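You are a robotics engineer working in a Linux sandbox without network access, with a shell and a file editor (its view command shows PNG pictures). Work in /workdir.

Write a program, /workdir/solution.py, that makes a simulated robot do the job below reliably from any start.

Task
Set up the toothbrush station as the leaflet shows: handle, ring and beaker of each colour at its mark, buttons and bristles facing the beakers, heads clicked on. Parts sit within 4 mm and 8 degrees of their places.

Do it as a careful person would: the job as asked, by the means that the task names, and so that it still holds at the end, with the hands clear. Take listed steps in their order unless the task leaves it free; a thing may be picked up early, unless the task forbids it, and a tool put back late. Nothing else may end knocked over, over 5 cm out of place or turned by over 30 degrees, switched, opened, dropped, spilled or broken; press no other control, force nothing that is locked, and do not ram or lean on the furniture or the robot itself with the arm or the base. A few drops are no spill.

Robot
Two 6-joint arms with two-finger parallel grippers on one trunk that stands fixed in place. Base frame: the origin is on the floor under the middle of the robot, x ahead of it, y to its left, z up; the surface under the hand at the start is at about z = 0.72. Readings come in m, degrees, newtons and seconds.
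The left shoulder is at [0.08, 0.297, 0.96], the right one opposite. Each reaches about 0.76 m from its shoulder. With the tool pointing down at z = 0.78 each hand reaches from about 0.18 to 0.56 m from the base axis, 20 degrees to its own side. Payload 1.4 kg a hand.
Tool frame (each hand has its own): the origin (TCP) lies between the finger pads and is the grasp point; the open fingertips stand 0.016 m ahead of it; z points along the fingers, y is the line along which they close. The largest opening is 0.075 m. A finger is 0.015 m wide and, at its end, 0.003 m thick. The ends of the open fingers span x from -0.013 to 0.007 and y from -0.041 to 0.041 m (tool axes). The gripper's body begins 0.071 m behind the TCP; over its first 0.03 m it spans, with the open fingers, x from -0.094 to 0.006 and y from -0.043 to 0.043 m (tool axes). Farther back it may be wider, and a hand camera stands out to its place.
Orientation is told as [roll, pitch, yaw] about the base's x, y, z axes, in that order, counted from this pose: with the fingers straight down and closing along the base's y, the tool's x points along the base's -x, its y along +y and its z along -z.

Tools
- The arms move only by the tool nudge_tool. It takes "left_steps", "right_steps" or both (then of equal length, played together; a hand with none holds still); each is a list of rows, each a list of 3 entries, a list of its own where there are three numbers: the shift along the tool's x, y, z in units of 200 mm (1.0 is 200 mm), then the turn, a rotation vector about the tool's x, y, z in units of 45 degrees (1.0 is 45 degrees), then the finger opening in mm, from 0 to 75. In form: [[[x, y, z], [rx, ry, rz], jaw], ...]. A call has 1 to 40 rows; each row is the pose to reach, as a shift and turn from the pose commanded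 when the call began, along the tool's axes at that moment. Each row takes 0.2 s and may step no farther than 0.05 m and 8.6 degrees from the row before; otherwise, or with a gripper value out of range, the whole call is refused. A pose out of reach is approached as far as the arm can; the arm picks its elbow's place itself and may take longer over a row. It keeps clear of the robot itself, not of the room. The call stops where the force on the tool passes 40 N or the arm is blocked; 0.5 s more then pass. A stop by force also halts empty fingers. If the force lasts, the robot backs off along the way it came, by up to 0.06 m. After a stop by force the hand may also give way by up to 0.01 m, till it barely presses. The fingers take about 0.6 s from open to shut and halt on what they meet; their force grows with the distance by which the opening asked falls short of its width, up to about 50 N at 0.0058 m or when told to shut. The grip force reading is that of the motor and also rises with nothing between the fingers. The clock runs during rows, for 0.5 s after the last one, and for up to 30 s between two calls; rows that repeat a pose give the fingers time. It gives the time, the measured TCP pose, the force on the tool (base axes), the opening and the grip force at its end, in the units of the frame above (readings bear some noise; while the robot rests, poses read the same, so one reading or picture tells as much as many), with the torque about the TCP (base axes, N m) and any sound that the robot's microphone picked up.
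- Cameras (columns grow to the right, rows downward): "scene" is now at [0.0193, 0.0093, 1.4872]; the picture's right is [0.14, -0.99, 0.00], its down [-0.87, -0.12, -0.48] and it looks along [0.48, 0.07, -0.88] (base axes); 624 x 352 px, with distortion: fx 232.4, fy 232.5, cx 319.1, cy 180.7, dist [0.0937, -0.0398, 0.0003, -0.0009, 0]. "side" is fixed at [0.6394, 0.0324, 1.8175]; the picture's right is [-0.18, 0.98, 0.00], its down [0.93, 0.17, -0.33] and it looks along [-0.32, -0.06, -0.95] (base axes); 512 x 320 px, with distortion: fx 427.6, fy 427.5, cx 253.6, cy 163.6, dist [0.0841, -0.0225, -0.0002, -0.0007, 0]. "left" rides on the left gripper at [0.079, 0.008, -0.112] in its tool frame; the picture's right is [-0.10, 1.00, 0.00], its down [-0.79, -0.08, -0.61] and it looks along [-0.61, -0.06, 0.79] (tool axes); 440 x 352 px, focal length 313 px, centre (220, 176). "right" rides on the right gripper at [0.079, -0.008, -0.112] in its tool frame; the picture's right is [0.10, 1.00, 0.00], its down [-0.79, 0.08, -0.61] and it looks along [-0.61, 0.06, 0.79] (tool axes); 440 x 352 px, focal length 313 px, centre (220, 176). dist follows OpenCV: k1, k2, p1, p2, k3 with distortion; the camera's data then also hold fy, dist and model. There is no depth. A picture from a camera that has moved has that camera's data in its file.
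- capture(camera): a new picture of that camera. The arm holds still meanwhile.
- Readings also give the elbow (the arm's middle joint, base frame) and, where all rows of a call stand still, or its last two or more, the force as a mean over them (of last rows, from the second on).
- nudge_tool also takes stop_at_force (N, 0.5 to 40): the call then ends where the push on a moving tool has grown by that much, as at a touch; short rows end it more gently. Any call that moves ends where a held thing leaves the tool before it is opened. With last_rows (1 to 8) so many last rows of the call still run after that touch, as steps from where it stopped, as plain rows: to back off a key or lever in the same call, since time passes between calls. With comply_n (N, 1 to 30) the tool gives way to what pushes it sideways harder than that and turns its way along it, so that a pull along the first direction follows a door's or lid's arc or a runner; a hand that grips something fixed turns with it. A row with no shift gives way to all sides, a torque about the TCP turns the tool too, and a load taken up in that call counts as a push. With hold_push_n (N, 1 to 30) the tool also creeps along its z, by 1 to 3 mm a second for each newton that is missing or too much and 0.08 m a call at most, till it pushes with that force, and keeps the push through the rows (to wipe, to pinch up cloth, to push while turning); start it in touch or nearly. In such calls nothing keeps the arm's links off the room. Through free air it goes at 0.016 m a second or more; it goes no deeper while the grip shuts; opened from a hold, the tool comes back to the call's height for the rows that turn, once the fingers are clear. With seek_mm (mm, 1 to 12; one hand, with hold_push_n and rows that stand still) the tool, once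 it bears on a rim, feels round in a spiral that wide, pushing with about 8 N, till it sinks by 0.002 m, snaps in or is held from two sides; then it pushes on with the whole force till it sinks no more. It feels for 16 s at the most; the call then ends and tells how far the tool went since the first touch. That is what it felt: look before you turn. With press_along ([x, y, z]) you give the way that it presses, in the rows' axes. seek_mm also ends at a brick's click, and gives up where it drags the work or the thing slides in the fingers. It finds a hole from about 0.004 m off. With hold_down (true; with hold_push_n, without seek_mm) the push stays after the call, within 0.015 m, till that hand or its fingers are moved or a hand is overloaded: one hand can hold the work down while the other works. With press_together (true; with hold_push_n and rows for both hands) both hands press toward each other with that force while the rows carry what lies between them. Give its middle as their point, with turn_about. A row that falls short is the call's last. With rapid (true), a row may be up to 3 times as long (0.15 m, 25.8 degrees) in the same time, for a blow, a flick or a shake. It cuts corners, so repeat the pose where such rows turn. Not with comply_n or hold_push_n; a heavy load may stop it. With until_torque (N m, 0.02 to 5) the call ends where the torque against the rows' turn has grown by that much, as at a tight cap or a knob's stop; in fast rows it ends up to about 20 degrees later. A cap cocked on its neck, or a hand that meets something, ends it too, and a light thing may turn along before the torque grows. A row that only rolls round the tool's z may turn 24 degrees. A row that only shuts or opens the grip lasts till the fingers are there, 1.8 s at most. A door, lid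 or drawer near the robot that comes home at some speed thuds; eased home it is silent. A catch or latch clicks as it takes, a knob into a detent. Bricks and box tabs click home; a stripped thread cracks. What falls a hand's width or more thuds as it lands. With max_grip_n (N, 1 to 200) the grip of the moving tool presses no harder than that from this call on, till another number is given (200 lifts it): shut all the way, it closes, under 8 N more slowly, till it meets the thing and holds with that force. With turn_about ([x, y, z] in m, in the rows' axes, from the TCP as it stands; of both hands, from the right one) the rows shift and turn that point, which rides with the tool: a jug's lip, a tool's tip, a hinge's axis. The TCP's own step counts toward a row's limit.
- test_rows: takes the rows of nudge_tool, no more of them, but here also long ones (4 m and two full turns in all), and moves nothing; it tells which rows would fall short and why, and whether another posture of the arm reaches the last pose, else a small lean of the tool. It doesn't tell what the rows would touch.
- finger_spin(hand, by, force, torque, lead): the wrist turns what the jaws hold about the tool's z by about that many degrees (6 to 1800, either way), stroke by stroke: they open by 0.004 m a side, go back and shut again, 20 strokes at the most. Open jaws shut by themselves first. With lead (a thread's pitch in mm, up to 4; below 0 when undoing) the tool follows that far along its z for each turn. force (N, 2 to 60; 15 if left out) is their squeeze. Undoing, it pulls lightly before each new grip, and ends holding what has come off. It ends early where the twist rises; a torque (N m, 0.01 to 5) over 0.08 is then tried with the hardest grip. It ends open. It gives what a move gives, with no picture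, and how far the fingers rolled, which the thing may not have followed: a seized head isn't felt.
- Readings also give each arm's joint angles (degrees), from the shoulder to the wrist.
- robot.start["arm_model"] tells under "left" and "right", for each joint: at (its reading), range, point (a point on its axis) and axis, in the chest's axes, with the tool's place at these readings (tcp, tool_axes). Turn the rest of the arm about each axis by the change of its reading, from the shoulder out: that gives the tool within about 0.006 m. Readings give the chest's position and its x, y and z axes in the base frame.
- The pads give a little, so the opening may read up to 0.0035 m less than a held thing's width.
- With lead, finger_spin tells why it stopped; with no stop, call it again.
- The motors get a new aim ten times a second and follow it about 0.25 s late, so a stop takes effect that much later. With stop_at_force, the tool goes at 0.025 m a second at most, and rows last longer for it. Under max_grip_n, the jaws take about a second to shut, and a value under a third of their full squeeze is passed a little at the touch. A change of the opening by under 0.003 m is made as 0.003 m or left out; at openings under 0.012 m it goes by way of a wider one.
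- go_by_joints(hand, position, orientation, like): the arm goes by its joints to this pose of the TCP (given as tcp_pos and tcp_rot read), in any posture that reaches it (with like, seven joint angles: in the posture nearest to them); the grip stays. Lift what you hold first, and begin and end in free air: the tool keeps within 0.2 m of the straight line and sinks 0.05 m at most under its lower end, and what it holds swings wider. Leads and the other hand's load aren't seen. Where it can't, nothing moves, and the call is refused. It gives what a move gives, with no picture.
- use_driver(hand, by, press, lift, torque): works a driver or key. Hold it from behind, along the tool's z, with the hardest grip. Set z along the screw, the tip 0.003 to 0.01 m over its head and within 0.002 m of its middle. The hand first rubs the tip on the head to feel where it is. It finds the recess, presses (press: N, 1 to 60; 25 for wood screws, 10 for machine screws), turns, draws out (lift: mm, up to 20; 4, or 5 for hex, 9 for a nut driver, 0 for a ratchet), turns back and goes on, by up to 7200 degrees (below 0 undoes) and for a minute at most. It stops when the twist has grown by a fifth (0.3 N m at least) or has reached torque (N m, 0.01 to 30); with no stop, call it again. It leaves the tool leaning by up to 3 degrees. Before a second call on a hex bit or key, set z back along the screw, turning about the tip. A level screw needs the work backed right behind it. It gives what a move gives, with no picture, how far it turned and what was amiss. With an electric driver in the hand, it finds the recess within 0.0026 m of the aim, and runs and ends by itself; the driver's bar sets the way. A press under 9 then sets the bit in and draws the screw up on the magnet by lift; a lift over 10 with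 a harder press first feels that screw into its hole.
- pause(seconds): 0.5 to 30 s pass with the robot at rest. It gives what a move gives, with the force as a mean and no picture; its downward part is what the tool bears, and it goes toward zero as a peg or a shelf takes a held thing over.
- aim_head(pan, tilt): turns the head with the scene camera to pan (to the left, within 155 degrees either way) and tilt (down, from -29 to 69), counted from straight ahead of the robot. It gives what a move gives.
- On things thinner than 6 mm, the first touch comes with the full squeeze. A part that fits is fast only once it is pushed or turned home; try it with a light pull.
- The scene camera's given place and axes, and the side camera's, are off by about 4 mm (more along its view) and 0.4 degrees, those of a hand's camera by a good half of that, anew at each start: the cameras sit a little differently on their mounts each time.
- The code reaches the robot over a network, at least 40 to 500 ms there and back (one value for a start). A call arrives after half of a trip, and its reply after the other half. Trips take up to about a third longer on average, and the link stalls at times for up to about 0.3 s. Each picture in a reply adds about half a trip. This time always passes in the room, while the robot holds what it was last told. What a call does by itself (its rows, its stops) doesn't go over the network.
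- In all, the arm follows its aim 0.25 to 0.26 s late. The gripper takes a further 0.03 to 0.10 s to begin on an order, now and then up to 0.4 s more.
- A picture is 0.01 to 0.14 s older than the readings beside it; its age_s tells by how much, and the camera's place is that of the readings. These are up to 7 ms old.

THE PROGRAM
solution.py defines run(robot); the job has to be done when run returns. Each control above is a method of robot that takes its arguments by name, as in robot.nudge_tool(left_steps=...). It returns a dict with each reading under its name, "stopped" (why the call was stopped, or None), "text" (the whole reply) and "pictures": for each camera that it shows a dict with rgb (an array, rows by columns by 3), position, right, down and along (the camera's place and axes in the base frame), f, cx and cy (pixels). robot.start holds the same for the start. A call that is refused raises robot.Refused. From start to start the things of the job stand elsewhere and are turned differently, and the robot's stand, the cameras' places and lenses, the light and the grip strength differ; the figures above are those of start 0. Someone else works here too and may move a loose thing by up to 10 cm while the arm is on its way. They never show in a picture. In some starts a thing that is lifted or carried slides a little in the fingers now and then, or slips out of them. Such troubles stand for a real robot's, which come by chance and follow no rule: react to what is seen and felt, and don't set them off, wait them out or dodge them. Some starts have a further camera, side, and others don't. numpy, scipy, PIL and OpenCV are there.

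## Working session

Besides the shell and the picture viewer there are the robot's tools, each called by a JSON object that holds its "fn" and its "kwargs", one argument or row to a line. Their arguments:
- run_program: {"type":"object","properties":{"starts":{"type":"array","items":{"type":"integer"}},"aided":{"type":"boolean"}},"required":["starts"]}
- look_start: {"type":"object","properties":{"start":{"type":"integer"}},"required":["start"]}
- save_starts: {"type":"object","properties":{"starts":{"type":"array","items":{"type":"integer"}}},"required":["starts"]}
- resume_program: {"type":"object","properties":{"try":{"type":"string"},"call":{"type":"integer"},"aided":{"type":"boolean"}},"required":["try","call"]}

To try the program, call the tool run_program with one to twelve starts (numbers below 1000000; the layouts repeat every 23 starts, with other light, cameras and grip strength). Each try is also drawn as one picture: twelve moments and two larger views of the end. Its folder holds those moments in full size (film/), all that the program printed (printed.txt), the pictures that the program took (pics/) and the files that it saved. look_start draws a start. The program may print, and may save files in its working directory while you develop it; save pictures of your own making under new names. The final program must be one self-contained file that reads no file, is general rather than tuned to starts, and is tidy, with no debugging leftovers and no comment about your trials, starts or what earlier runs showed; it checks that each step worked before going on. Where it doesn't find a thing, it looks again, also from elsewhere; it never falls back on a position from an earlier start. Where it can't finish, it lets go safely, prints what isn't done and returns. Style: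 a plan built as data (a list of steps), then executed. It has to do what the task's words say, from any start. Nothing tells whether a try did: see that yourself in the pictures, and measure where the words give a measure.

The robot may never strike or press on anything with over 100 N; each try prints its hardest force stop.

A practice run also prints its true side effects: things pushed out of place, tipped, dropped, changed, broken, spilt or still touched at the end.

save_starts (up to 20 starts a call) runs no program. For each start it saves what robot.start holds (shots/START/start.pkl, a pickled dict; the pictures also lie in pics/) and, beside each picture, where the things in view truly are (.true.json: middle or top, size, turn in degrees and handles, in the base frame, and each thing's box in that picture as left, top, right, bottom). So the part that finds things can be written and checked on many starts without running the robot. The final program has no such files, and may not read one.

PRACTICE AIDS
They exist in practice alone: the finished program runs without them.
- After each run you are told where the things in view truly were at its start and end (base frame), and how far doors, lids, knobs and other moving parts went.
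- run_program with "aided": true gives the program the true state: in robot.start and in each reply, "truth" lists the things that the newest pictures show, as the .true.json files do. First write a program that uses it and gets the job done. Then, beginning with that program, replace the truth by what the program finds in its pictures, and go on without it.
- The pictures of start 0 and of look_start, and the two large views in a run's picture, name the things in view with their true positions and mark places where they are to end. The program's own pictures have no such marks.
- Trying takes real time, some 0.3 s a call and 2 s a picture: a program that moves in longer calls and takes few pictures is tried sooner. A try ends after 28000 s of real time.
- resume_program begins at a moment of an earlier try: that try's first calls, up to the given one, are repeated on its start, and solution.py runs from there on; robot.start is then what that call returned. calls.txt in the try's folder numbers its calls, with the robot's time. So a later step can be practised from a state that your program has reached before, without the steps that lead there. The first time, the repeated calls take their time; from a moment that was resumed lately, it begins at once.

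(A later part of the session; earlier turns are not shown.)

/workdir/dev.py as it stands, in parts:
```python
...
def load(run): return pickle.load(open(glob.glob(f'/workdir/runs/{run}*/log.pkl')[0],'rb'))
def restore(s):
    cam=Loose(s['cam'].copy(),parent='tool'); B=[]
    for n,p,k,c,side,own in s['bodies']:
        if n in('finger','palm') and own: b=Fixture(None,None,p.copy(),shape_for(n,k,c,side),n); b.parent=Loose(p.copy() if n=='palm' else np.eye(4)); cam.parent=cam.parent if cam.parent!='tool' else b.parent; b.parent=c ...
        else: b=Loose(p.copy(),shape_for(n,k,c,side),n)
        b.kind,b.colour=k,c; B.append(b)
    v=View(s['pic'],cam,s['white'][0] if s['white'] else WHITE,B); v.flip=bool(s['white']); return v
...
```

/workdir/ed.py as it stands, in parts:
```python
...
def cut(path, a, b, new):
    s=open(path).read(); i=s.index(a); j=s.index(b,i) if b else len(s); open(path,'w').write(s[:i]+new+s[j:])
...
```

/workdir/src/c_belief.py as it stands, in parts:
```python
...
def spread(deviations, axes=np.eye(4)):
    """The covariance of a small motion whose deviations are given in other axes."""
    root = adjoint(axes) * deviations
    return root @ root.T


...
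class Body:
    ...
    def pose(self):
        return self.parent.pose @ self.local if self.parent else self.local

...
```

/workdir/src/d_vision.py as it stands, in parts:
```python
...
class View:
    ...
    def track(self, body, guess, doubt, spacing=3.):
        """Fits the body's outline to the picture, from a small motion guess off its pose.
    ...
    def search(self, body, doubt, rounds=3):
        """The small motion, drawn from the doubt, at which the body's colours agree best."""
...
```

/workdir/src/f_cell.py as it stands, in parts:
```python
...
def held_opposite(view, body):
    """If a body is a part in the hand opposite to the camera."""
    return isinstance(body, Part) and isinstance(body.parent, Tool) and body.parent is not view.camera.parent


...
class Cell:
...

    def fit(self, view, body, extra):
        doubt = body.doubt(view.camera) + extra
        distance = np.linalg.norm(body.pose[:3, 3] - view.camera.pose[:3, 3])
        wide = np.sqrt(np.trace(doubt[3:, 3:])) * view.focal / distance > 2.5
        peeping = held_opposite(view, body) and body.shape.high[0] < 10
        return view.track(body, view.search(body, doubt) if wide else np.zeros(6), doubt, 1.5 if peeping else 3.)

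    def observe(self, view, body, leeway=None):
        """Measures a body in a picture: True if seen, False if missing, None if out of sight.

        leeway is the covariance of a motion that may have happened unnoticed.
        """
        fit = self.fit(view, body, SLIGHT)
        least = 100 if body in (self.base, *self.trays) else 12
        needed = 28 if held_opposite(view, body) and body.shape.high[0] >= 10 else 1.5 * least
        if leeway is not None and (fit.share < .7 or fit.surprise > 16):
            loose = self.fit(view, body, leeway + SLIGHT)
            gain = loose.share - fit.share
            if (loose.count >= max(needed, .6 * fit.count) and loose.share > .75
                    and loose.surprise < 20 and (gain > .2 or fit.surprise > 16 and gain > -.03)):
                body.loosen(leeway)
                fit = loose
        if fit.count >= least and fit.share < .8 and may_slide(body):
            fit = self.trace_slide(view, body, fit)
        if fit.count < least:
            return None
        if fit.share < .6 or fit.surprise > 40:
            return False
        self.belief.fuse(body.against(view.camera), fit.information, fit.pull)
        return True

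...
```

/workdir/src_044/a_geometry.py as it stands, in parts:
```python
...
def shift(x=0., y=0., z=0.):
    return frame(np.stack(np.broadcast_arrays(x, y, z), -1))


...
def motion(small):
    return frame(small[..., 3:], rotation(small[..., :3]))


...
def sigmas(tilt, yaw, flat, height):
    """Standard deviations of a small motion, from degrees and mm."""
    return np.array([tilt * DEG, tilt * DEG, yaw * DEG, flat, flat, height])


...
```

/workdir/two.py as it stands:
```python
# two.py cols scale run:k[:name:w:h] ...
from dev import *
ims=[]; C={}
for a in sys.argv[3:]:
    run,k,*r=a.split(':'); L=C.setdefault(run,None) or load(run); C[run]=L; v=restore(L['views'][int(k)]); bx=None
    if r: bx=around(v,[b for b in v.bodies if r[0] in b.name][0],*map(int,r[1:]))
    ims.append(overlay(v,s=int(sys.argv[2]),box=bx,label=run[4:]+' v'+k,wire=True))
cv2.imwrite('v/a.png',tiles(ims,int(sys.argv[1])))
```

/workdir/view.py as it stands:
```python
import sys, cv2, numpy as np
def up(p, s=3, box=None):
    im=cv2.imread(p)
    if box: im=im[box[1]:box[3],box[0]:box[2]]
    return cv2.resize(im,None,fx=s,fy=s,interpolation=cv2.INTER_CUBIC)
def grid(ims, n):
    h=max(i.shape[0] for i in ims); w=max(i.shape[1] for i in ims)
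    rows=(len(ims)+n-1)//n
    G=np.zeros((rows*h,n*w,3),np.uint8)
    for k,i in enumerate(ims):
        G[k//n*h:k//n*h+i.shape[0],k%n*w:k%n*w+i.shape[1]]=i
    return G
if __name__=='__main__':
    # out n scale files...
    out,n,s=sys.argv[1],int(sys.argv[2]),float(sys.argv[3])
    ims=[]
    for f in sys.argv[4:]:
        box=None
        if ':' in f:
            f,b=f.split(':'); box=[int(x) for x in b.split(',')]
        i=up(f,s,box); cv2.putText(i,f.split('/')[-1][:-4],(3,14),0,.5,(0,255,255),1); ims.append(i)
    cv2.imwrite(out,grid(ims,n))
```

```bash
cd /workdir; rm -f v/a.png; python3 two.py 4 1 044_start460:211 044_start463:219 044_start463:221 044_start464:213 044_start465:189 044_start465:209 044_start468:199 044_start471:194 044_start475:139 044_start475:143 044_start464:109 044_start467:140; for x in 460:211 463:219 463:221 464:213 465:189 465:209 468:199 471:194; do r=${x%:*}; v=${x#*:}; grep -E " v$v R" runs/044_start$r/say.txt | sed 's/.*R: //' | tr ';' '\n' | grep "beaker MISS" | cut -c1-150; done
```

```text
 green beaker MISS n164 0.58 x2/n157 0.49 x3/n157 0.49 x3/n155 0.51 x4/n125 0.64 x16/n86 0.67 x8/n67 0.48 x11/n161 0.63 x9/n127 0.61 x6/n124 0.57 x6/n
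 green beaker MISS n158 0.59 x1/n162 0.43 x1/n162 0.43 x1/n138 0.50 x3/n131 0.53 x17/n89 0.51 x6/n74 0.41 x7/n151 0.42 x10/n138 0.51 x4/n126 0.51 x5/n
 green beaker MISS n157 0.54 x1/n128 0.53 x2/n128 0.53 x2/n124 0.55 x3/n129 0.44 x19/n83 0.47 x5/n73 0.40 x8/n161 0.39 x13/n124 0.56 x4/n122 0.55 x5/n
 green beaker MISS n167 0.54 x0/n162 0.53 x2/n162 0.53 x2/n155 0.31 x7/n93 0.45 x7/n94 0.34 x17/n75 0.37 x9/n170 0.26 x0/n154 0.57 x4/n106 0.53 x7/n10
 blue beaker MISS n168 0.47 x1/n144 0.08 x7/n144 0.08 x7/n161 0.50 x6/n93 0.15 x12/n78 0.31 x8/n80 0.34 x11/n172 0.15 x3/n139 0.19 x13/n104 0.22 x2/n9
 green beaker MISS n173 0.57 x0/n167 0.62 x2/n167 0.62 x2/n124 0.58 x3/n100 0.64 x8/n81 0.52 x9/n66 0.39 x10/n169 0.61 x10/n158 0.47 x2/n122 0.46 x2/n
 pink beaker MISS n166 0.50 x0/n158 0.53 x3/n158 0.53 x3/n119 0.52 x2/n101 0.54 x3/n80 0.55 x7/n70 0.54 x8/n161 0.51 x11/n159 0.54 x3/n119 0.51 x2/n10
 blue beaker MISS n155 0.53 x1/n152 0.62 x1/n152 0.62 x1/n153 0.59 x7/n120 0.65 x17/n90 0.54 x10/n77 0.57 x7/n150 0.65 x9/n150 0.68 x4/n148 0.47 x5/n1
```

View /workdir/v/a.png

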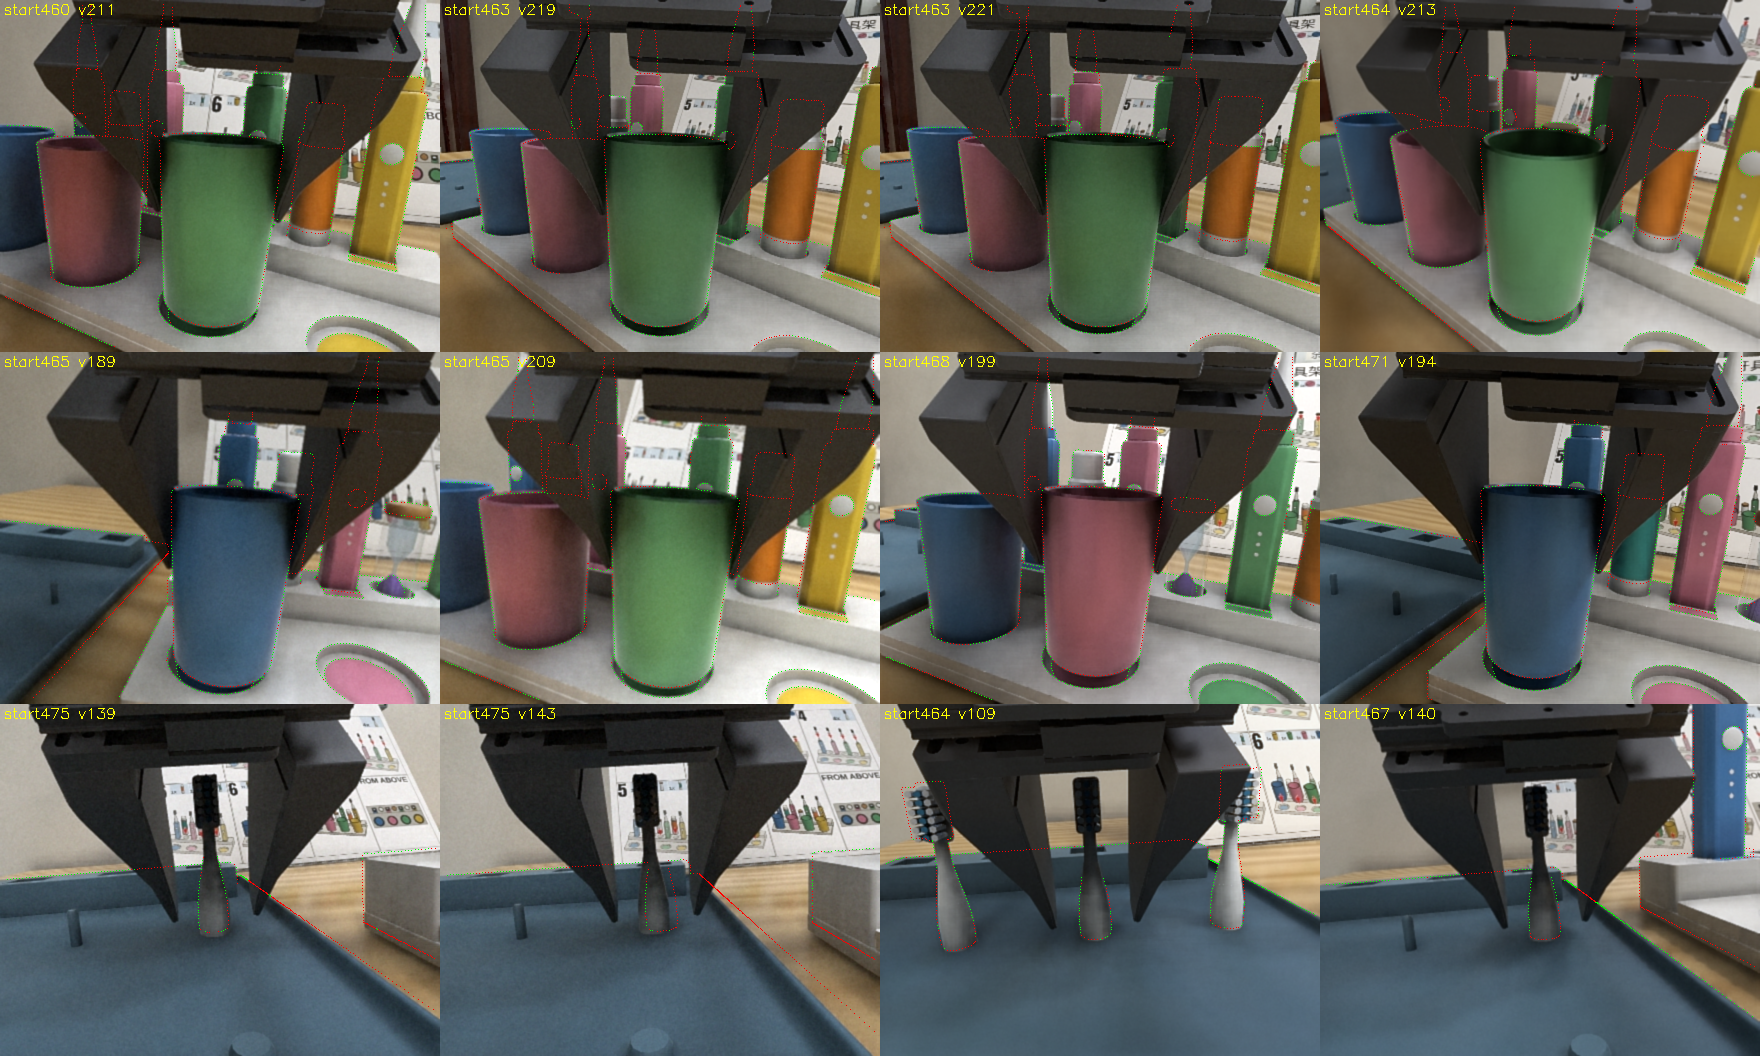

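```bash
cd /workdir; for d in runs/044*; do awk '/^==/{t=$0; s=0} t~/head/&&/felt/{s=1;next} s==1&&/ v[0-9]+ L/{sub(/.*head/,""); printf "%s |", $0; s=2; next} s==2&&/ miss/{s=3} s==3&&/ v[0-9]+ L/{sub(/.*head/,""); printf " ->%s ;;", $0; s=4} END{print ""}' $d/say.txt; done | cut -c1-260
```

```text
 n49 1.00 x1 d0.8 | -> n31 0.97 x0 d0.2 ;; n47 1.00 x2 d0.9 | -> n27 0.96 x0 d0.5 ;; n49 1.00 x0 d0.2 | -> n26 0.88 x0 d0.2 ;; n47 1.00 x3 d1.2 | -> n31 0.87 x0 d0.2 ;;
 n34 0.64 x14/n32 0.67 x0 d3.3 | -> n30 0.95 x1 d0.9 ;; n47 1.00 x1 d0.7 | -> n30 1.00 x1 d0.6 ;; n39 0.69 x5/n51 0.96 x1 d1.3 | -> n30 0.92 x0 d0.4 ;; n49 1.00 x2 d1.0 | -> n29 0.96 x1 d0.9 ;;
 MISS n35 0.51 x17/n32 0.61 x0 d3.7 | -> n36 0.94 x1 d0.8 ;; MISS n32 0.52 x8/n21 0.42 x1 d6.9 | -> n37 0.92 x1 d0.9 ;; n51 1.00 x4 d1.0 | -> n30 0.87 x1 d0.5 ;; n54 1.00 x2 d0.9 | -> n41 0.95 x0 d0.3 ;;
 n37 0.72 x14 d2.8 | -> n27 0.93 x2 d1.4 ;; n49 0.98 x1 d0.6 | -> n34 0.94 x1 d0.4 ;; n51 1.00 x1 d0.8 | -> n37 0.86 x0 d0.2 ;; n50 1.00 x1 d0.5 | -> n31 0.86 x0 d0.4 ;;
 n50 1.00 x1 d0.8 | -> n27 0.97 x1 d0.6 ;; n49 1.00 x2 d0.9 | -> n29 0.89 x0 d0.4 ;; n48 0.99 x2 d0.9 | -> n31 0.96 x0 d0.5 ;; MISS n33 0.42 x8/n19 0.45 x21 d24.5 | -> n37 0.95 x1 d0.7 ;;
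 n45 0.97 x1 d0.8 | -> n29 0.88 x1 d0.8 ;; n50 0.98 x3 d1.3 | -> n34 0.93 x0 d0.2 ;; n46 0.96 x2 d0.9 | -> n32 0.96 x1 d0.8 ;; n49 0.98 x2 d0.8 | -> n32 0.92 x0 d0.3 ;;
 n46 1.00 x1 d0.4 | -> n24 0.98 x1 d0.7 ;; n46 0.98 x3 d1.3 | -> n28 0.99 x1 d0.8 ;; n33 0.60 x8/n13 0.45 x14 d22.7 | -> n29 0.92 x0 d0.2 ;; n49 1.00 x2 d0.9 | -> n34 0.94 x1 d0.8 ;;
 n49 0.96 x1 d0.6 | -> n33 0.96 x0 d0.5 ;; n48 1.00 x2 d0.9 | -> n33 0.93 x0 d0.3 ;; n49 0.96 x1 d0.6 | -> n32 0.99 x1 d0.7 ;; n40 0.49 x8/n65 0.83 x3 d7.8 | n34 0.64 x9/n18 0.49 x11 d19.5 | -> n41 0.98 x3 d1.6 ;;
 n49 0.98 x3 d1.1 | -> n29 0.99 x1 d0.9 ;; n49 0.98 x0 d0.3 | -> n36 0.97 x0 d0.8 ;; n47 1.00 x3 d1.2 | -> n30 0.86 x0 d0.6 ;; MISS n32 0.40 x4/n34 0.71 x0 d2.4 | -> n37 0.97 x1 d1.0 ;;
 n29 0.41 x5/n48 0.98 x0 d1.5 | -> n25 0.93 x1 d1.0 ;; n48 1.00 x3 d1.2 | -> n22 0.88 x0 d0.5 ;; n34 0.61 x10/n19 0.36 x2 d8.9 | -> n36 0.97 x1 d0.8 ;; n54 0.96 x4 d1.4 | -> n36 0.89 x1 d0.9 ;;
 n49 0.98 x2 d1.0 | -> n33 0.97 x0 d0.6 ;; n46 0.93 x3 d1.1 | -> n28 0.78 x0 d0.2 ;; MISS n40 0.52 x20/n29 0.41 x1 d5.4 | -> n33 1.00 x0 d0.4 ;; n52 0.98 x2 d1.0 | -> n37 0.95 x0 d0.4 ;;
 n44 0.98 x3 d1.3 | -> n32 0.92 x0 d0.4 ;; n47 1.00 x2 d0.9 | -> n34 0.92 x1 d1.2 ;; n33 0.45 x5/n56 0.96 x1 d2.0 | -> n39 0.85 x1 d0.8 ;;
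```

```bash
cd /workdir; cat > t69.py <<'EOF'
from dev import *
import collections
rng=np.random.default_rng(0); R=collections.defaultdict(list)
for run in sorted(glob.glob('runs/044*')):
    L=load(run[5:]); 
    for k,s in enumerate(L['views']):
        if not s['white'] or rng.random()>.35 or 'set in' not in s['note']: continue
        v=restore(s)
        for b in v.bodies:
            if (b.name in s['note'] or b.kind in('tray','base') and rng.random()<.3) and b.kind and np.linalg.norm(b.pose[:3,3]-v.camera.pose[:3,3])<400:
                if b.pose[2,3]<730 and b.kind in('dispenser','timer','handle'): b.sunk=22
                b.has_front=b.kind in('handle','head','tray','base')
                doubt=spread(sigmas(.7,2,2,2)); home=b.pose.copy(); b.pose=home@shift(*rng.normal(size=3)*.8)
                f=v.track(b,v.search(b,doubt),doubt); g=f
                if f.share<.8:
                    z=v.track(b,np.zeros(6),doubt)
                    if z.share>f.share and z.count>=.8*f.count: g=z
                r=[x for q in(f,g) for x in (q.count,q.share,np.linalg.norm((b.pose@motion(q.small)-home)[:3,3]))]
                b.pose=home
                if min(r[0],r[3])>=(100 if b.kind in('tray','base') else 12): R[b.kind].append(r)
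for k,r in R.items():
    r=np.array(r); print(k,len(r),'share',r[:,1].mean().round(3),r[:,4].mean().round(3),'miss',(r[:,1]<.6).sum(),(r[:,4]<.6).sum(),'err med',np.median(r[:,2]).round(2),np.median(r[:,5]).round(2),'p95',np.quantile(r[:,2],.95).round(2),np.quantile(r[:,5],.95).round(2))
EOF
time python3 t69.py
```

```text
tray 107 share 0.827 0.834 miss 11 11 err med 1.64 1.62 p95 6.19 5.31
handle 133 share 0.884 0.89 miss 2 1 err med 0.63 0.63 p95 1.94 1.94
ring 141 share 0.92 0.928 miss 4 2 err med 0.62 0.61 p95 1.78 1.66
base 96 share 0.872 0.895 miss 11 6 err med 0.35 0.32 p95 9.04 9.04
head 124 share 0.82 0.886 miss 13 0 err med 1.09 0.79 p95 7.63 2.21
dispenser 89 share 0.84 0.85 miss 5 4 err med 1.02 0.96 p95 3.25 3.25
timer 43 share 0.869 0.871 miss 2 2 err med 0.47 0.47 p95 2.09 2.09
beaker 154 share 0.771 0.797 miss 21 10 err med 0.96 0.79 p95 3.27 2.38
real	1m6.248s
user	1m10.954s
sys	0m1.272s
```

```bash
cd /workdir; cat > e3.py <<'EOF'
from ed import *
cut(F,"    def fit(self, view, body, extra):","    def observe(",'''    def fit(self, view, body, extra):
        """Fits a body to a picture; where its place is vague, from where its colours agree best."""
        doubt = body.doubt(view.camera) + extra
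        distance = np.linalg.norm(body.pose[:3, 3] - view.camera.pose[:3, 3])
        spacing = 1.5 if held_opposite(view, body) and body.shape.high[0] < 10 else 3.
        if np.sqrt(np.trace(doubt[3:, 3:])) * view.focal / distance <= 2.5:
            return view.track(body, np.zeros(6), doubt, spacing)
        fit = view.track(body, view.search(body, doubt), doubt, spacing)
        plain = view.track(body, np.zeros(6), doubt, spacing) if fit.share < .8 else fit
        return plain if plain.share > fit.share and plain.count >= .8 * fit.count else fit

''')
EOF
python3 e3.py; cat src/a_geometry.py; cat src/h_base.py
```

```text
"""Sets up the toothbrush station with two soft arms.

The arms' readings are several degrees and millimetres off, so the program keeps one Kalman
filter over the arms' errors and the poses of all parts, and feeds it with the outlines that the
two hand cameras see. One hand carries a part while the other watches it from the side.

Lengths are in mm. Poses are 4 x 4 matrices. A small motion is a rotation vector (radians)
followed by a shift. A part's frame has its origin at its foot, z up and -y to its front.
"""
import collections
import contextlib
import copy
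import itertools

import cv2
import numpy as np
from scipy.ndimage import median_filter
from scipy.spatial import ConvexHull
from scipy.spatial.distance import cdist
from scipy.spatial.transform import Rotation

TABLE = 720.
DEG = np.pi / 180
UP = np.array([0., 0., 1.])


# ---------------------------------------------------------------------------- geometry

def unit(vectors):
    return vectors / (np.linalg.norm(vectors, axis=-1, keepdims=True) + 1e-12)


def dot(a, b):
    return (a * b).sum(-1)


def wrap(degrees):
    return (degrees + 180) % 360 - 180


def ramp(value, low, high):
    return np.clip((value - low) / (high - low), 0, 1)


def grid(*ranges):
    """All combinations of the given values, one in each row."""
    return np.stack(np.meshgrid(*ranges, indexing='ij'), -1).reshape(-1, len(ranges)).astype(float)


def frame(position=(0, 0, 0), axes=np.eye(3)):
    position, axes = np.asarray(position, float), np.asarray(axes, float)
    pose = np.zeros(np.broadcast_shapes(position.shape[:-1], axes.shape[:-2]) + (4, 4))
    pose[..., :3, :3], pose[..., :3, 3], pose[..., 3, 3] = axes, position, 1
    return pose


def shift(x=0., y=0., z=0.):
    return frame(np.stack(np.broadcast_arrays(x, y, z), -1))


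def rotation(vectors):
    vectors = np.asarray(vectors, float)
    matrices = Rotation.from_rotvec(vectors.reshape(-1, 3)).as_matrix()
    return matrices.reshape(vectors.shape[:-1] + (3, 3))


def turn(degrees, axis=UP):
    return frame(axes=rotation(np.asarray(degrees, float)[..., None] * DEG * np.asarray(axis)))


def motion(small):
    return frame(small[..., 3:], rotation(small[..., :3]))


def inverse(pose):
    axes = np.swapaxes(pose[..., :3, :3], -1, -2)
    return frame(-(axes @ pose[..., :3, 3:])[..., 0], axes)


def between(start, end):
    """The small motion, in the axes of start, that leads to end."""
    pose = inverse(start) @ end
    return np.r_[Rotation.from_matrix(pose[:3, :3]).as_rotvec(), pose[:3, 3]]


def carry(pose, points):
    return points @ np.swapaxes(pose[..., :3, :3], -1, -2) + pose[..., None, :3, 3]


def adjoint(pose):
    """Turns a small motion in the axes of pose into a twist in the outer axes."""
    axes = pose[:3, :3]
    return np.block([[axes, np.zeros((3, 3))], [np.cross(pose[:3, 3], axes.T).T, axes]])


def heading(pose):
    return np.degrees(np.arctan2(pose[..., 1, 0], pose[..., 0, 0]))


def lean(pose):
    return np.degrees(np.arccos(np.clip(pose[..., 2, 2], -1, 1)))


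def upright(pose):
    return frame(pose[:3, 3]) @ turn(heading(pose))


def sigmas(tilt, yaw, flat, height):
    """Standard deviations of a small motion, from degrees and mm."""
    return np.array([tilt * DEG, tilt * DEG, yaw * DEG, flat, flat, height])


# ---------------------------------------------------------------------------- arm kinematics

FINGERS_DOWN = frame(axes=np.diag([-1., 1., -1.]))
SHOULDER = np.array([60., 300., 960.])
SHOULDER_OFFSET, UPPER_ARM, FOREARM, WRIST_LINK, ELBOW_ZERO = 20., 264., 252.2, 74.2, 13.77
WRIST_IN_TOOL = np.array([[-43.8, 0., -166.2]])
JOINT_RANGES = np.array([[-148, 148], [-88, 118], [ELBOW_ZERO + 10, 175], [-88, 88], [15, 165],
                         [-118, 118]])


def hand_pose(position, yaw, tilt):
    """The tool with its fingers tilted from straight down toward the direction yaw."""
    return frame(position) @ turn(yaw) @ turn(tilt, (0, -1, 0)) @ FINGERS_DOWN


def solve_arm(side, tool):
    """Joint angles, points on the joints' axes and those axes; side is 1 left and -1 right."""
    root = SHOULDER * [1, side, 1]
    wrist = carry(tool, WRIST_IN_TOOL)[..., 0, :]
    out = unit((wrist - root) * [1, 1, 0])
    across = np.cross(UP, out)
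    fingers, back = tool[..., :3, 2], -tool[..., :3, 0]
    aside = dot(fingers, across)
    link = unit(fingers - aside[..., None] * across)
    shoulder, knuckle = root + SHOULDER_OFFSET * out, wrist - WRIST_LINK * link
    far, high = dot(knuckle - shoulder, out), (knuckle - shoulder)[..., 2]
    cosine = (far ** 2 + high ** 2 - UPPER_ARM ** 2 - FOREARM ** 2) / (2 * UPPER_ARM * FOREARM)
    bend = np.arccos(np.clip(cosine, -1, 1)) - np.maximum(cosine - 1, 0) * 2
    pitch = np.arctan2(far, high) - np.arctan2(FOREARM * np.sin(bend),
                                               UPPER_ARM + FOREARM * np.cos(bend))
    total = np.arctan2(dot(link, out), link[..., 2]) % (2 * np.pi)
    hinge = np.cross(link, across)
    roll = np.arctan2(dot(np.cross(back, hinge), fingers), dot(hinge, back))
    elbow = shoulder + UPPER_ARM * (np.sin(pitch)[..., None] * out + np.cos(pitch)[..., None] * UP)
    angles = np.degrees(np.stack([-side * np.arctan2(out[..., 1], out[..., 0]), pitch, bend,
                                  total - pitch - bend, side * np.arcsin(aside), side * roll], -1))
    angles += [0, 0, ELBOW_ZERO, -ELBOW_ZERO, 90, 0]
    points = np.stack(np.broadcast_arrays(root, shoulder, elbow, knuckle, wrist, wrist), -2)
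    axes = np.stack(np.broadcast_arrays(-side * UP, across, across, across, side * hinge,
                                        -side * fingers), -2)
    return angles, points, axes


def joint_slack(side, tool):
    """Degrees left to the nearest joint limit; below zero the pose is out of reach."""
    angles = solve_arm(side, tool)[0]
    return np.minimum(angles - JOINT_RANGES[:, 0], JOINT_RANGES[:, 1] - angles).min(-1)


def gravity_torques(tool, points, axes):
    """Rough torques (N m) of the arm's own weight about its joints."""
    centres = [points[..., 1:3, :].mean(-2), points[..., 2:4, :].mean(-2), points[..., 4, :],
               carry(tool, np.array([[-40., 0., -90.]]))[..., 0, :]]
    torques = np.zeros(points.shape[:-1])
    for first_beyond, centre, mass in zip((2, 3, 4, 6), centres, (.9, 1., .5, .7)):
        moment = dot(np.cross(centre[..., None, :] - points, -9.8e-3 * mass * UP), axes)
        torques[..., :first_beyond] += moment[..., :first_beyond]
    return torques


# ---------------------------------------------------------------------------- moving the base

BASE_WEIGHT = 12.
BASE_RIM = np.r_[grid(np.linspace(-1, 1, 13), (-1, 1), (0,)),
                 grid((-1, 1), np.linspace(-1, 1, 5), (0,))] * np.r_[BASE_HALF, 0]

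BLOCK_DEPTH = BASE_HALF[1] - BLOCK_FRONT

BaseGrip = collections.namedtuple('BaseGrip', 'local width lift borne point')
BaseGrip.__doc__ = """The hand lifts the base by lift or else draws it, and bears a share of its weight at a point."""
BASE_GRIPS = (
    [BaseGrip(hand_pose((0, POCKET_Y, 35), yaw, tilt), BLOCK_DEPTH, 12, 1., (0, 8, 14))
     for tilt in (10, 0, 22, -12, 34) for yaw in (0, 180)]
    + [BaseGrip(hand_pose((x, POCKET_Y, 22), yaw, tilt) @ frame(-FINGERTIP), BLOCK_DEPTH, 0, .3, (x, 20, 14))
       for x in (-60, 60, -120, 120) for tilt in (15, 35, 55) for yaw in (0, 180)]
    + [BaseGrip(hand_pose((x, RECESS_Y, SEAT_Z), yaw, tilt) @ frame(-FINGERTIP), 24, 0, -.2, (0, 8, 14))
       for x in (0, -74, 74) for tilt in (20, 35, 50) for yaw in (90, 270)])


def on_table(places):
    """Poses of the base from rows of x, y and heading."""
    return shift(places[..., 0], places[..., 1], TABLE) @ turn(places[..., 2])


def comfort(cell, poses):
    """For poses of the base, how far the arms stay from their limits; far off they are softer."""
    worst = np.full(len(poses), 20.)
    for part in cell.parts:
        if abs(MARK_X[part.colour]) < 50:
            continue
        kind, (holder, seat) = KINDS[part.kind], holder_of(cell, part)
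        seat = seat if holder is cell.base else holder_of(cell, holder)[1] @ seat
        yaws = (90,) if part.kind in ('handle', 'dispenser') else (70, 90, 110)
        tools = np.array([Grasp(part, kind.grip.heights[0], tilt, yaw).local
                          for tilt in kind.grip.tilts[:4] for yaw in yaws])
        tools, arm = poses[:, None] @ seat @ shift(z=kind.rims[0]) @ tools, cell.arms[kind.hand]
        gaps = cell.trunk.shape.solids[0].distance(carry(tools, arm.palm.shape.corners[::3])).min(-1)
        worst = np.minimum(worst, np.minimum(joint_slack(arm.side, tools), gaps / 2).max(1))
    return worst - 12 * ramp(poses[:, 0, 3], 460, 560) - abs(wrap(heading(poses) + 90)) / 2


def base_route(cell):
    """Poses that lead the base to where both arms reach all seats; none if it is there already."""
    start = np.r_[cell.base.pose[:2, 3], heading(cell.base.pose)]

    def room(places):
        return cell.room_at(carry(on_table(places), BASE_RIM)).min(-1)

    goals = grid(np.arange(340, 570, 10), np.arange(-180, 181, 10), np.arange(-125, -54, 5))
    brink = np.median(cell.brink[:, 0])
    goals = goals[(room(goals) > 9) & (carry(on_table(goals), BASE_RIM)[..., 0].min(-1) > brink + 10)]
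    ease = comfort(cell, on_table(np.r_[goals, [start]]))
    if ease[-1] >= min(ease.max() - 3, 12):
        return []
    goal = goals[np.argmax(ease[:-1] + np.minimum(room(goals), 25) / 8
                           - np.linalg.norm(goals[:, :2] - start[:2], axis=1) / 200)]
    best = None, np.inf
    short = wrap(goal[2] - start[2])
    for swing in (short, short - 360 * np.sign(short)):
        end = np.r_[goal[:2], start[2] + swing]
        for via in [None, *grid(np.arange(max(330, brink + 80), 510, 15), goal[1] + np.arange(-45, 46, 5))]:
            keys = np.array([start, end] if via is None else
                            [start, np.r_[via, start[2]], np.r_[via, end[2]], end])
            along = np.r_[0, np.cumsum(np.linalg.norm(np.diff(keys, axis=0) * [1, 1, 2], axis=1))]
            steps = np.linspace(0, along[-1], int(along[-1] / 6) + 2)
            places = np.stack([np.interp(steps, along, column) for column in keys.T], 1)
            wanted = np.minimum(room(start) + steps / 5, 9)
            cost = along[-1] + 40 * (wanted - room(places)).max(initial=0) + places[:, 0].mean() / 2
            if cost < best[1]:
                best = on_table(places), cost
    return best[0]


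def choose_base_grip(cell, route):
    """The arm and the grip that take the base farthest along a route, and how far that is."""
    best = None, 1
    for arm, (rank, grip) in itertools.product(cell.arms, enumerate(BASE_GRIPS)):
        tools = np.r_[[backed_off(route[0] @ grip.local, APPROACH)], shift(z=grip.lift) @ route @ grip.local]
        slack = arm.slack(tools)
        count = np.argmin(np.r_[slack, 0] > 6) - 1
        merit = count * (1 if grip.lift else .2) + min(slack[:count + 2].min(), 25) / 10 - rank / 20
        if arm.held or count < 3 or merit < best[1]:
            continue
        with arm.other.imagined(arm.other.rest):
            gaps = arm.clearance(tools[:count + 1:2], grip.width + 26, (cell.base,), floor_height=-np.inf)
        if gaps.min() > 8:
            best = (arm, grip, count), merit
    if best[0] is None:
        raise Trouble('there is no clear grip on the base')
    return best[0]


def lead_base(arm, base, grip, route):
    """Leads the gripped base along a route, and sets it down at the end."""
    base.attach(arm.tool)
    arm.held, arm.grasp = base, grip
    hand, point = inverse(base.local), carry(base.local, np.array([grip.point], float))[0]
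    raised = [arm.pressing(shift(z=grip.lift) @ pose @ hand, grip.borne * BASE_WEIGHT * UP, point) for pose in route]
    arm.follow(line(arm.command, raised[0], 5) + raised[1:] + raised[-1:] * 2)
    say('   carried', base.pose[:3, 3], heading(base.pose), lean(base.pose), arm.width)
    lag = frame((route[-1] - base.pose)[:3, 3] * [1, 1, 0])
    arm.creep(arm.command_for(lag @ route[-1] @ hand), pace=3)
    arm.creep(arm.command_for(shift(z=TABLE - base.pose[2, 3]) @ upright(base.pose) @ hand), pace=3)
    say('   set', base.pose[:3, 3], heading(base.pose), lean(base.pose))
    arm.held = None
    base.restart(None, shift(*base.pose[:2, 3], TABLE) @ turn(heading(base.pose)), spread(sigmas(.7, 3, 6, 2)))


def move_base(cell, route):
    """Carries the base by its block, or draws it by a wall, along as much of a route as it can."""
    base = cell.base
    arm, grip, count = choose_base_grip(cell, route)
    say('   base grip', arm.name, grip.width, [k for k, g in enumerate(BASE_GRIPS) if g is grip], count, len(route), route[count - 1][:2, 3], heading(route[count - 1]))
    arm.other.park()
    arm.travel(backed_off(base.pose @ grip.local, APPROACH), grip.width + 26)
    if not cell.look(arm)[base] or np.linalg.norm(base.pose[:3, 3] - route[0][:3, 3]) > 15:
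        base.known = False
        raise Trouble('the base is no longer where it was')
    arm.move(backed_off(base.pose @ grip.local, 25), pace=8)
    for _ in range(2):
        arm.settle(base.pose @ grip.local)
    arm.set_jaw(0, max_grip_n=200)
    say('   width', arm.width)
    if abs(arm.width - grip.width) < 5:
        try:
            lead_base(arm, base, grip, route[:count])
        except Trouble as slip:
            withdraw(arm, str(slip))
    arm.set_jaw(grip.width + 20)
    arm.move(backed_off(arm.pose, APPROACH + 25), pace=8)
    if not cell.measure_base(arm, (0,)):
        base.known = False
        raise Trouble('the base is not where it was set down')


def arrange_base(cell):
    """Turns the base to face the robot, within easy reach of both arms."""
    for _ in range(8):
        route = base_route(cell)
        if not len(route):
            return
        move_base(cell, route)
    raise Trouble('the base does not come within reach')
```

```bash
cd /workdir; sed -n '1,114p;149,187p' src/b_shapes.py; sed -n '1,36p;/^class Tool/,$p' src/c_belief.py; cat exp43.py | head -40
```

```text
# ---------------------------------------------------------------------------- shapes

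class Solid:
    """A convex piece of one colour; one with a window shows only through that other piece."""

    def __init__(self, colour, points, window=None):
        self.colour, self.window = colour, window
        self.points = points = np.asarray(points, float)
        hull = ConvexHull(points)
        self.planes = np.unique(hull.equations.round(5), axis=0)
        self.low, self.high = points.min(0), points.max(0)
        self.centre = (self.low + self.high) / 2
        self.radius = np.linalg.norm(points - self.centre, axis=1).max()
        self.inner = points.mean(0)
        face, corner = np.nonzero(hull.neighbors > np.arange(len(hull.neighbors))[:, None])
        normals = hull.equations[np.c_[face, hull.neighbors[face, corner]], :3]
        ends = points[hull.simplices[face[:, None], (corner[:, None] + [1, 2]) % 3]]
        sharp = dot(normals[:, 0], normals[:, 1]) < .9999
        self.edges, self.edge_normals = ends[sharp], normals[sharp]

    def distance(self, points):
        """At most the distance to the surface; below zero inside."""
        return (points @ self.planes[:, :3].T + self.planes[:, 3]).max(-1)

    def entry(self, eye, rays):
        """How far along each ray the piece begins; infinite where the ray misses it."""
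        slopes = rays @ self.planes[:, :3].T
        crossings = -(self.planes[:, :3] @ eye + self.planes[:, 3]) / (slopes + 1e-12)
        enter = np.where(slopes < 0, crossings, -np.inf).max(1)
        leave = np.where(slopes < 0, np.inf, crossings).min(1)
        return np.where((enter < leave) & (enter > 0), enter, np.inf)


def spread_along(edges, counts):
    """Evenly spaced points on line segments, and the segment of each."""
    owner = np.repeat(np.arange(len(edges)), counts)
    share = (np.arange(len(owner)) - (np.cumsum(counts) - counts)[owner] + .5) / counts[owner]
    return edges[owner, 0] + share[:, None] * (edges[owner, 1] - edges[owner, 0]), owner


class Shape:
    """A rigid set of convex pieces, with a cloud of surface points for clearance checks."""

    def __init__(self, solids, grain=5.):
        self.solids = solids
        edges = np.concatenate([solid.edges for solid in solids])
        lengths = np.linalg.norm(edges[:, 1] - edges[:, 0], axis=1)
        cloud = np.r_[edges[:, 0], spread_along(edges, np.ceil(lengths / 3).astype(int))[0]]
        self.cloud = cloud[np.unique(np.round(cloud / grain), axis=0, return_index=True)[1]]
        self.corners = np.concatenate([solid.points for solid in solids])
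        self.low, self.high = self.corners.min(0), self.corners.max(0)
        self.centre = (self.low + self.high) / 2


def lathe(levels, x=0., y=0.):
    """Corner points of a round body, from (height, radius) pairs."""
    angles = (np.arange(32) + .5) * np.pi / 16
    return np.array([(x + r * np.cos(a), y + r * np.sin(a), z) for z, r in levels for a in angles])


def box(xs, ys, zs):
    return grid(xs, ys, zs)


def bevelled(levels):
    """Corner points of a bar with cut corners, from (height, half width, half depth, cut)."""
    return np.array([(sx * (a - dx), sy * (b - dy), z) for z, a, b, cut in levels
                     for sx, sy in grid((-1, 1), (-1, 1)) for dx, dy in ((cut, 0), (0, cut))])


BRUSH_COLOURS = ('blue', 'pink', 'green', 'yellow')
MARK_X = dict(zip(BRUSH_COLOURS, (-111., -37., 37., 111.)), mint=-74., sand=0., orange=74.)
POCKET_Y, RECESS_Y, BLOCK_FRONT = 40., -28., 18.
BASE_HALF = np.array([148., 62.])
PLATE_TOP, BLOCK_TOP, SEAT_Z = 16., 34., 10.
SHOULDER_Z, COLLAR_TOP, SHAFT_TOP = 115.5, 124.5, 143.
RING_HEIGHT = 8.
TRAY_HALF, TRAY_FLOOR, LIP_TOP, LIP_WIDTH, RACK_TOP = (131., 146.), 5., 10.3, 2.5, 27.
RACK_Y, RACK_HALF, FREE_ROW = (90., 98.), (116., 105.), -56.


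def base_shape():
    xs = (-BASE_HALF[0], BASE_HALF[0])
    solids = [Solid('white', box(xs, (-BASE_HALF[1], BASE_HALF[1]), (2.5, PLATE_TOP))),
              Solid('white', box(xs, (BLOCK_FRONT, BASE_HALF[1]), (PLATE_TOP, BLOCK_TOP)))]
    film = (BLOCK_TOP - .1, BLOCK_TOP + .05)
    for colour, x in MARK_X.items():
        if colour not in BRUSH_COLOURS:
            solids.append(Solid('hole', lathe([(z, 13.5) for z in film], x, POCKET_Y)))
            continue
        recess = Solid('hole', lathe([(PLATE_TOP - .1, 25), (PLATE_TOP + .05, 25)], x, RECESS_Y))
        solids += [recess,
                   Solid(colour, lathe([(SEAT_Z, 20), (SEAT_Z + .1, 20)], x, RECESS_Y), recess),
                   Solid(colour, box((x - 12, x + 12), (20.3, 27.3), film)),
                   Solid('hole', box((x - 12.35, x + 12.35), (POCKET_Y - 10.3, POCKET_Y + 10.3), film))]
    return Shape(solids)


def tray_shape(hand):
    """The left tray (0) has a rack, a row of pegs and a row of studs; the right one a rack."""
    (x, y), lip = TRAY_HALF, (0, LIP_TOP)
    solids = [Solid('tray', box((LIP_WIDTH - x, x - LIP_WIDTH), (LIP_WIDTH - y, y - LIP_WIDTH),
                                (0, 1))),
              Solid('tray', box((-RACK_HALF[hand], RACK_HALF[hand]),
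                                (RACK_Y[hand] - 20, RACK_Y[hand] + 20), (TRAY_FLOOR, RACK_TOP)))]
    for side in (-1, 1):
        solids += [Solid('tray', box((side * x, side * (x - LIP_WIDTH)), (3 - y, y - 3), lip)),
                   Solid('tray', box((3 - x, x - 3), (side * y, side * (y - LIP_WIDTH)), lip))]
    for across in (-93, -31, 31, 93) if hand == 0 else ():
        solids += [Solid(None, lathe([(TRAY_FLOOR, r), (TRAY_FLOOR + h, r)], across, along)[::4])
                   for along, r, h in ((-90, 4, 4), (-5, 1.6, 14))]
    return Shape(solids, grain=2.)


def beaker_shape(colour):
    return Shape([Solid(colour, lathe([(0, 22.6), (1, 23.6), (77, 27.3), (78, 26.3)]))])


FINGERTIP = np.array([6.2, 0., 14.4])


def finger_shape(side):
    """A finger in the tool's axes, with its pad at y = 0."""
    tip = [(6.2, 0, 14.4), (6.3, 3.2, 14.4), (-5, 0, 14.6), (-5.25, 1.9, 14.6)]
    kink = [(6.6, .2, -7.5), (4.9, 7.6, -7.5), (-23.8, .3, -7.5), (-25.9, 4.5, -7.5)]
    knee = [(6.8, 3.9, -45), (5.4, 22.4, -45), (-55.9, 2.45, -45), (-56.2, 23.2, -45)]
    root = [(6.6, 24, -53), *box((-72, 9), (4, 24), (-66,))]
    return Shape([Solid(colour, np.array(points) * [1, side, 1]) for colour, points in
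                  (('dark', tip + kink), ('dark', kink + knee), (None, knee + root))])


def camera_mount(side):
    along, right = unit(np.array([-.6088, -.060 * side, .791])), np.array([-.098 * side, .9952, 0])
    down = unit(np.cross(along, right))
    return frame((79.5, 7.8 * side, -112), np.c_[np.cross(down, along), down, along])


def palm_shape(side):
    """The gripper's body, its motor, the camera and its stalk, in the tool's axes."""
    camera = carry(camera_mount(side), box((-15, 15), (-15, 15), (-28, -.5)))
    stalk = np.r_[box((70, 85), (-12, 12), (-145, -125)), box((-15,), (-12, 12), (-150, -130))]
    return Shape([Solid(None, box((-94, 7), (-48, 48), (-101, -67))),
                  Solid(None, lathe([(-200, 34), (-101, 34)], -44)),
                  Solid(None, camera), Solid(None, stalk)])


def trunk_shape():
    """The robot's own cross beam, mast and shoulder posts, with the margin that it keeps."""
    return Shape([Solid(None, box((-50, 160), (-440, 440), (780, 864))),
                  *(Solid(None, lathe([(800, 68), (top, 68)], x, y))
                    for x, y, top in ((60, 300, 1045), (60, -300, 1045), (0, 0, 1500)))], grain=50.)


# ---------------------------------------------------------------------------- estimation

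def spread(deviations, axes=np.eye(4)):
    """The covariance of a small motion whose deviations are given in other axes."""
    root = adjoint(axes) * deviations
    return root @ root.T


class Belief:
    """An error-state Kalman filter over the arms' errors and the poses of all bodies."""

    def __init__(self, size=400):
        self.error, self.covariance = np.zeros(size), np.zeros((size, size))
        self.used, self.members = 0, []

    def claim(self, member, deviations):
        slot = slice(self.used, self.used + len(deviations))
        self.used = slot.stop
        self.covariance[slot, slot] = np.diag(np.square(deviations))
        self.members.append(member)
        return slot

    def fuse(self, sensitivity, information, pull):
        """Takes in a measurement of sensitivity @ error, given in information form."""
        cross = self.covariance @ sensitivity.T
        gain = cross @ np.linalg.inv(np.eye(len(pull)) + information @ sensitivity @ cross)
        self.covariance -= gain @ information @ cross.T
        self.covariance = (self.covariance + self.covariance.T) / 2
        change = gain @ pull
        for member in self.members:
            member.correct(change[member.slot])


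class Body:
    """A rigid body whose pose is estimated relative to a parent (None is the room)."""

class Tool:
    """Where a hand truly is: its reading, bent by joint offsets, sag and the stand's error."""

    OFFSETS, SAG, STAND, PLAY = slice(0, 6), slice(6, 12), slice(12, 18), slice(18, 24)
    PLAY_SIZE = np.array([.15 * DEG] * 3 + [.7] * 3)
    PLAY_LENGTH = 90.

    def __init__(self, belief, side, reading):
        self.belief, self.side, self.reading, self.parent = belief, side, reading, None
        self.errors = np.zeros(24)
        self.slot = belief.claim(self, np.r_[np.array([1.2, 1.2, 1.2, 2.5, 2.5, 2.5]) * DEG,
                                             np.array([0, .1, .2, 1.2, 1.5, .5]) * DEG,
                                             [1.2 * DEG] * 3, [6.] * 3, self.PLAY_SIZE])
        self.stand = frame(SHOULDER * [1, side, 1])
        self.pose = self.true_pose(reading)

    def true_pose(self, reading):
        _, points, axes = solve_arm(self.side, reading)
        torques = gravity_torques(reading, points, axes)
        bends = self.errors[self.OFFSETS] + self.errors[self.SAG] * torques
        joints = frame(points, rotation(axes * bends[..., None])) @ frame(-points)
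        pose = reading @ motion(self.errors[self.PLAY])
        for joint in reversed(range(6)):
            pose = joints[..., joint, :, :] @ pose
        return self.stand @ motion(self.errors[self.STAND]) @ inverse(self.stand) @ pose

    def reading_for(self, pose):
        """The reading at which the hand truly is at pose."""
        reading = pose
        for _ in range(4):
            reading = reading @ inverse(self.true_pose(reading)) @ pose
        return reading

    def correct(self, change):
        self.errors = self.errors + change
        self.pose = self.true_pose(self.reading)

    def sensitivity(self):
        _, points, axes = solve_arm(self.side, self.reading)
        joints = np.c_[axes, np.cross(points, axes)].T
        twists = np.zeros((6, len(self.belief.error)))
        twists[:, self.slot] = np.c_[joints, joints * gravity_torques(self.reading, points, axes),
                                     adjoint(self.stand), adjoint(self.pose)]
        return twists

    def read(self, reading):
        """Follows a new reading; the part of the error that no model explains fades on the way."""
        way = between(self.reading, reading)
        way = np.linalg.norm(way[3:]) + 200 * np.linalg.norm(way[:3])
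        self.reading = reading
        self.fade(np.exp(-way / self.PLAY_LENGTH))

    def fade(self, kept, size=1.):
        play = slice(self.slot.start + self.PLAY.start, self.slot.stop)
        covariance = self.belief.covariance
        covariance[play] *= kept
        covariance[:, play] *= kept
        covariance[play, play] += np.diag((1 - kept ** 2) * (size * self.PLAY_SIZE) ** 2)
        self.errors[self.PLAY] *= kept
        self.pose = self.true_pose(self.reading)


class Fixture(Body):
    """A body that sits at an exactly known pose on its parent."""

    def __init__(self, belief, parent, local, shape=None, name=''):
        self.belief, self.parent, self.local, self.shape, self.name = (belief, parent, local,
                                                                       shape, name)

    def sensitivity(self):
        return self.parent.sensitivity() if self.parent else np.zeros((6, len(self.belief.error)))




_take_hold = take_hold
INDUCE = {'blue handle': (32, False), 'pink handle': (14, True), 'green handle': (18, False), 'mint dispenser': (9, False),
          'blue beaker': (18, False), 'pink beaker': (15, True), 'sand timer': (5, False)}
def take_hold(cell, arm, part, grasp):
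    _take_hold(cell, arm, part, grasp)
    if part.name in INDUCE:
        d, shown = INDUCE.pop(part.name)
        arm.held = None
        arm.set_jaw(grasp.width + 8)
        arm.settle(shift(z=d) @ arm.pose)
        arm.set_jaw(0, max_grip_n=KINDS[part.kind].grip.squeeze)
        arm.held = part
        say('   induced', d, shown, arm.width)
        if not shown:
            def once(*a, **k):
                del cell.look
                return {}
            cell.look = once
```

```bash
cd /workdir; ls runs/044_start463/pics | tail -4; ls runs/044_start463/pics | wc -l; head -3 runs/044_start463/calls.txt | cut -c1-300; grep -c -iE "snap|click" runs/044_start463/calls.txt; for d in runs/044*; do echo -n "$(grep -c SOUND $d/say.txt):$(grep -c ' press ' $d/say.txt) "; done; echo; grep -h SOUND runs/044*/say.txt | sed 's/#[0-9]*//' | sort | uniq -c | cut -c1-200; grep -h " left " runs/044*/say.txt | head -0; for d in runs/044*; do awk '/^==/{t=$0} t~/head/&&/^ +left/{print}' $d/say.txt; done | tr -d '[]' | awk '{z=$4; y=$8; if(z<0)z=-z; if(y<0)y=-y; if(z>mz)mz=z; if(y>my)my=y} END{print NR, "max dz",mz,"max yaw",my}'
```

```text
764_left.json
764_left.png
772_left.json
772_left.png
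474
1 2.4 s nudge_tool
2 6.3 s nudge_tool
3 7.6 s aim_head
0
4:4 3:6 4:4 4:4 4:4 4:4 4:4 4:4 4:4 4:4 4:4 3:3 
     46     SOUND ['heard: snap']
47 max dz 5.2 max yaw 1.
```

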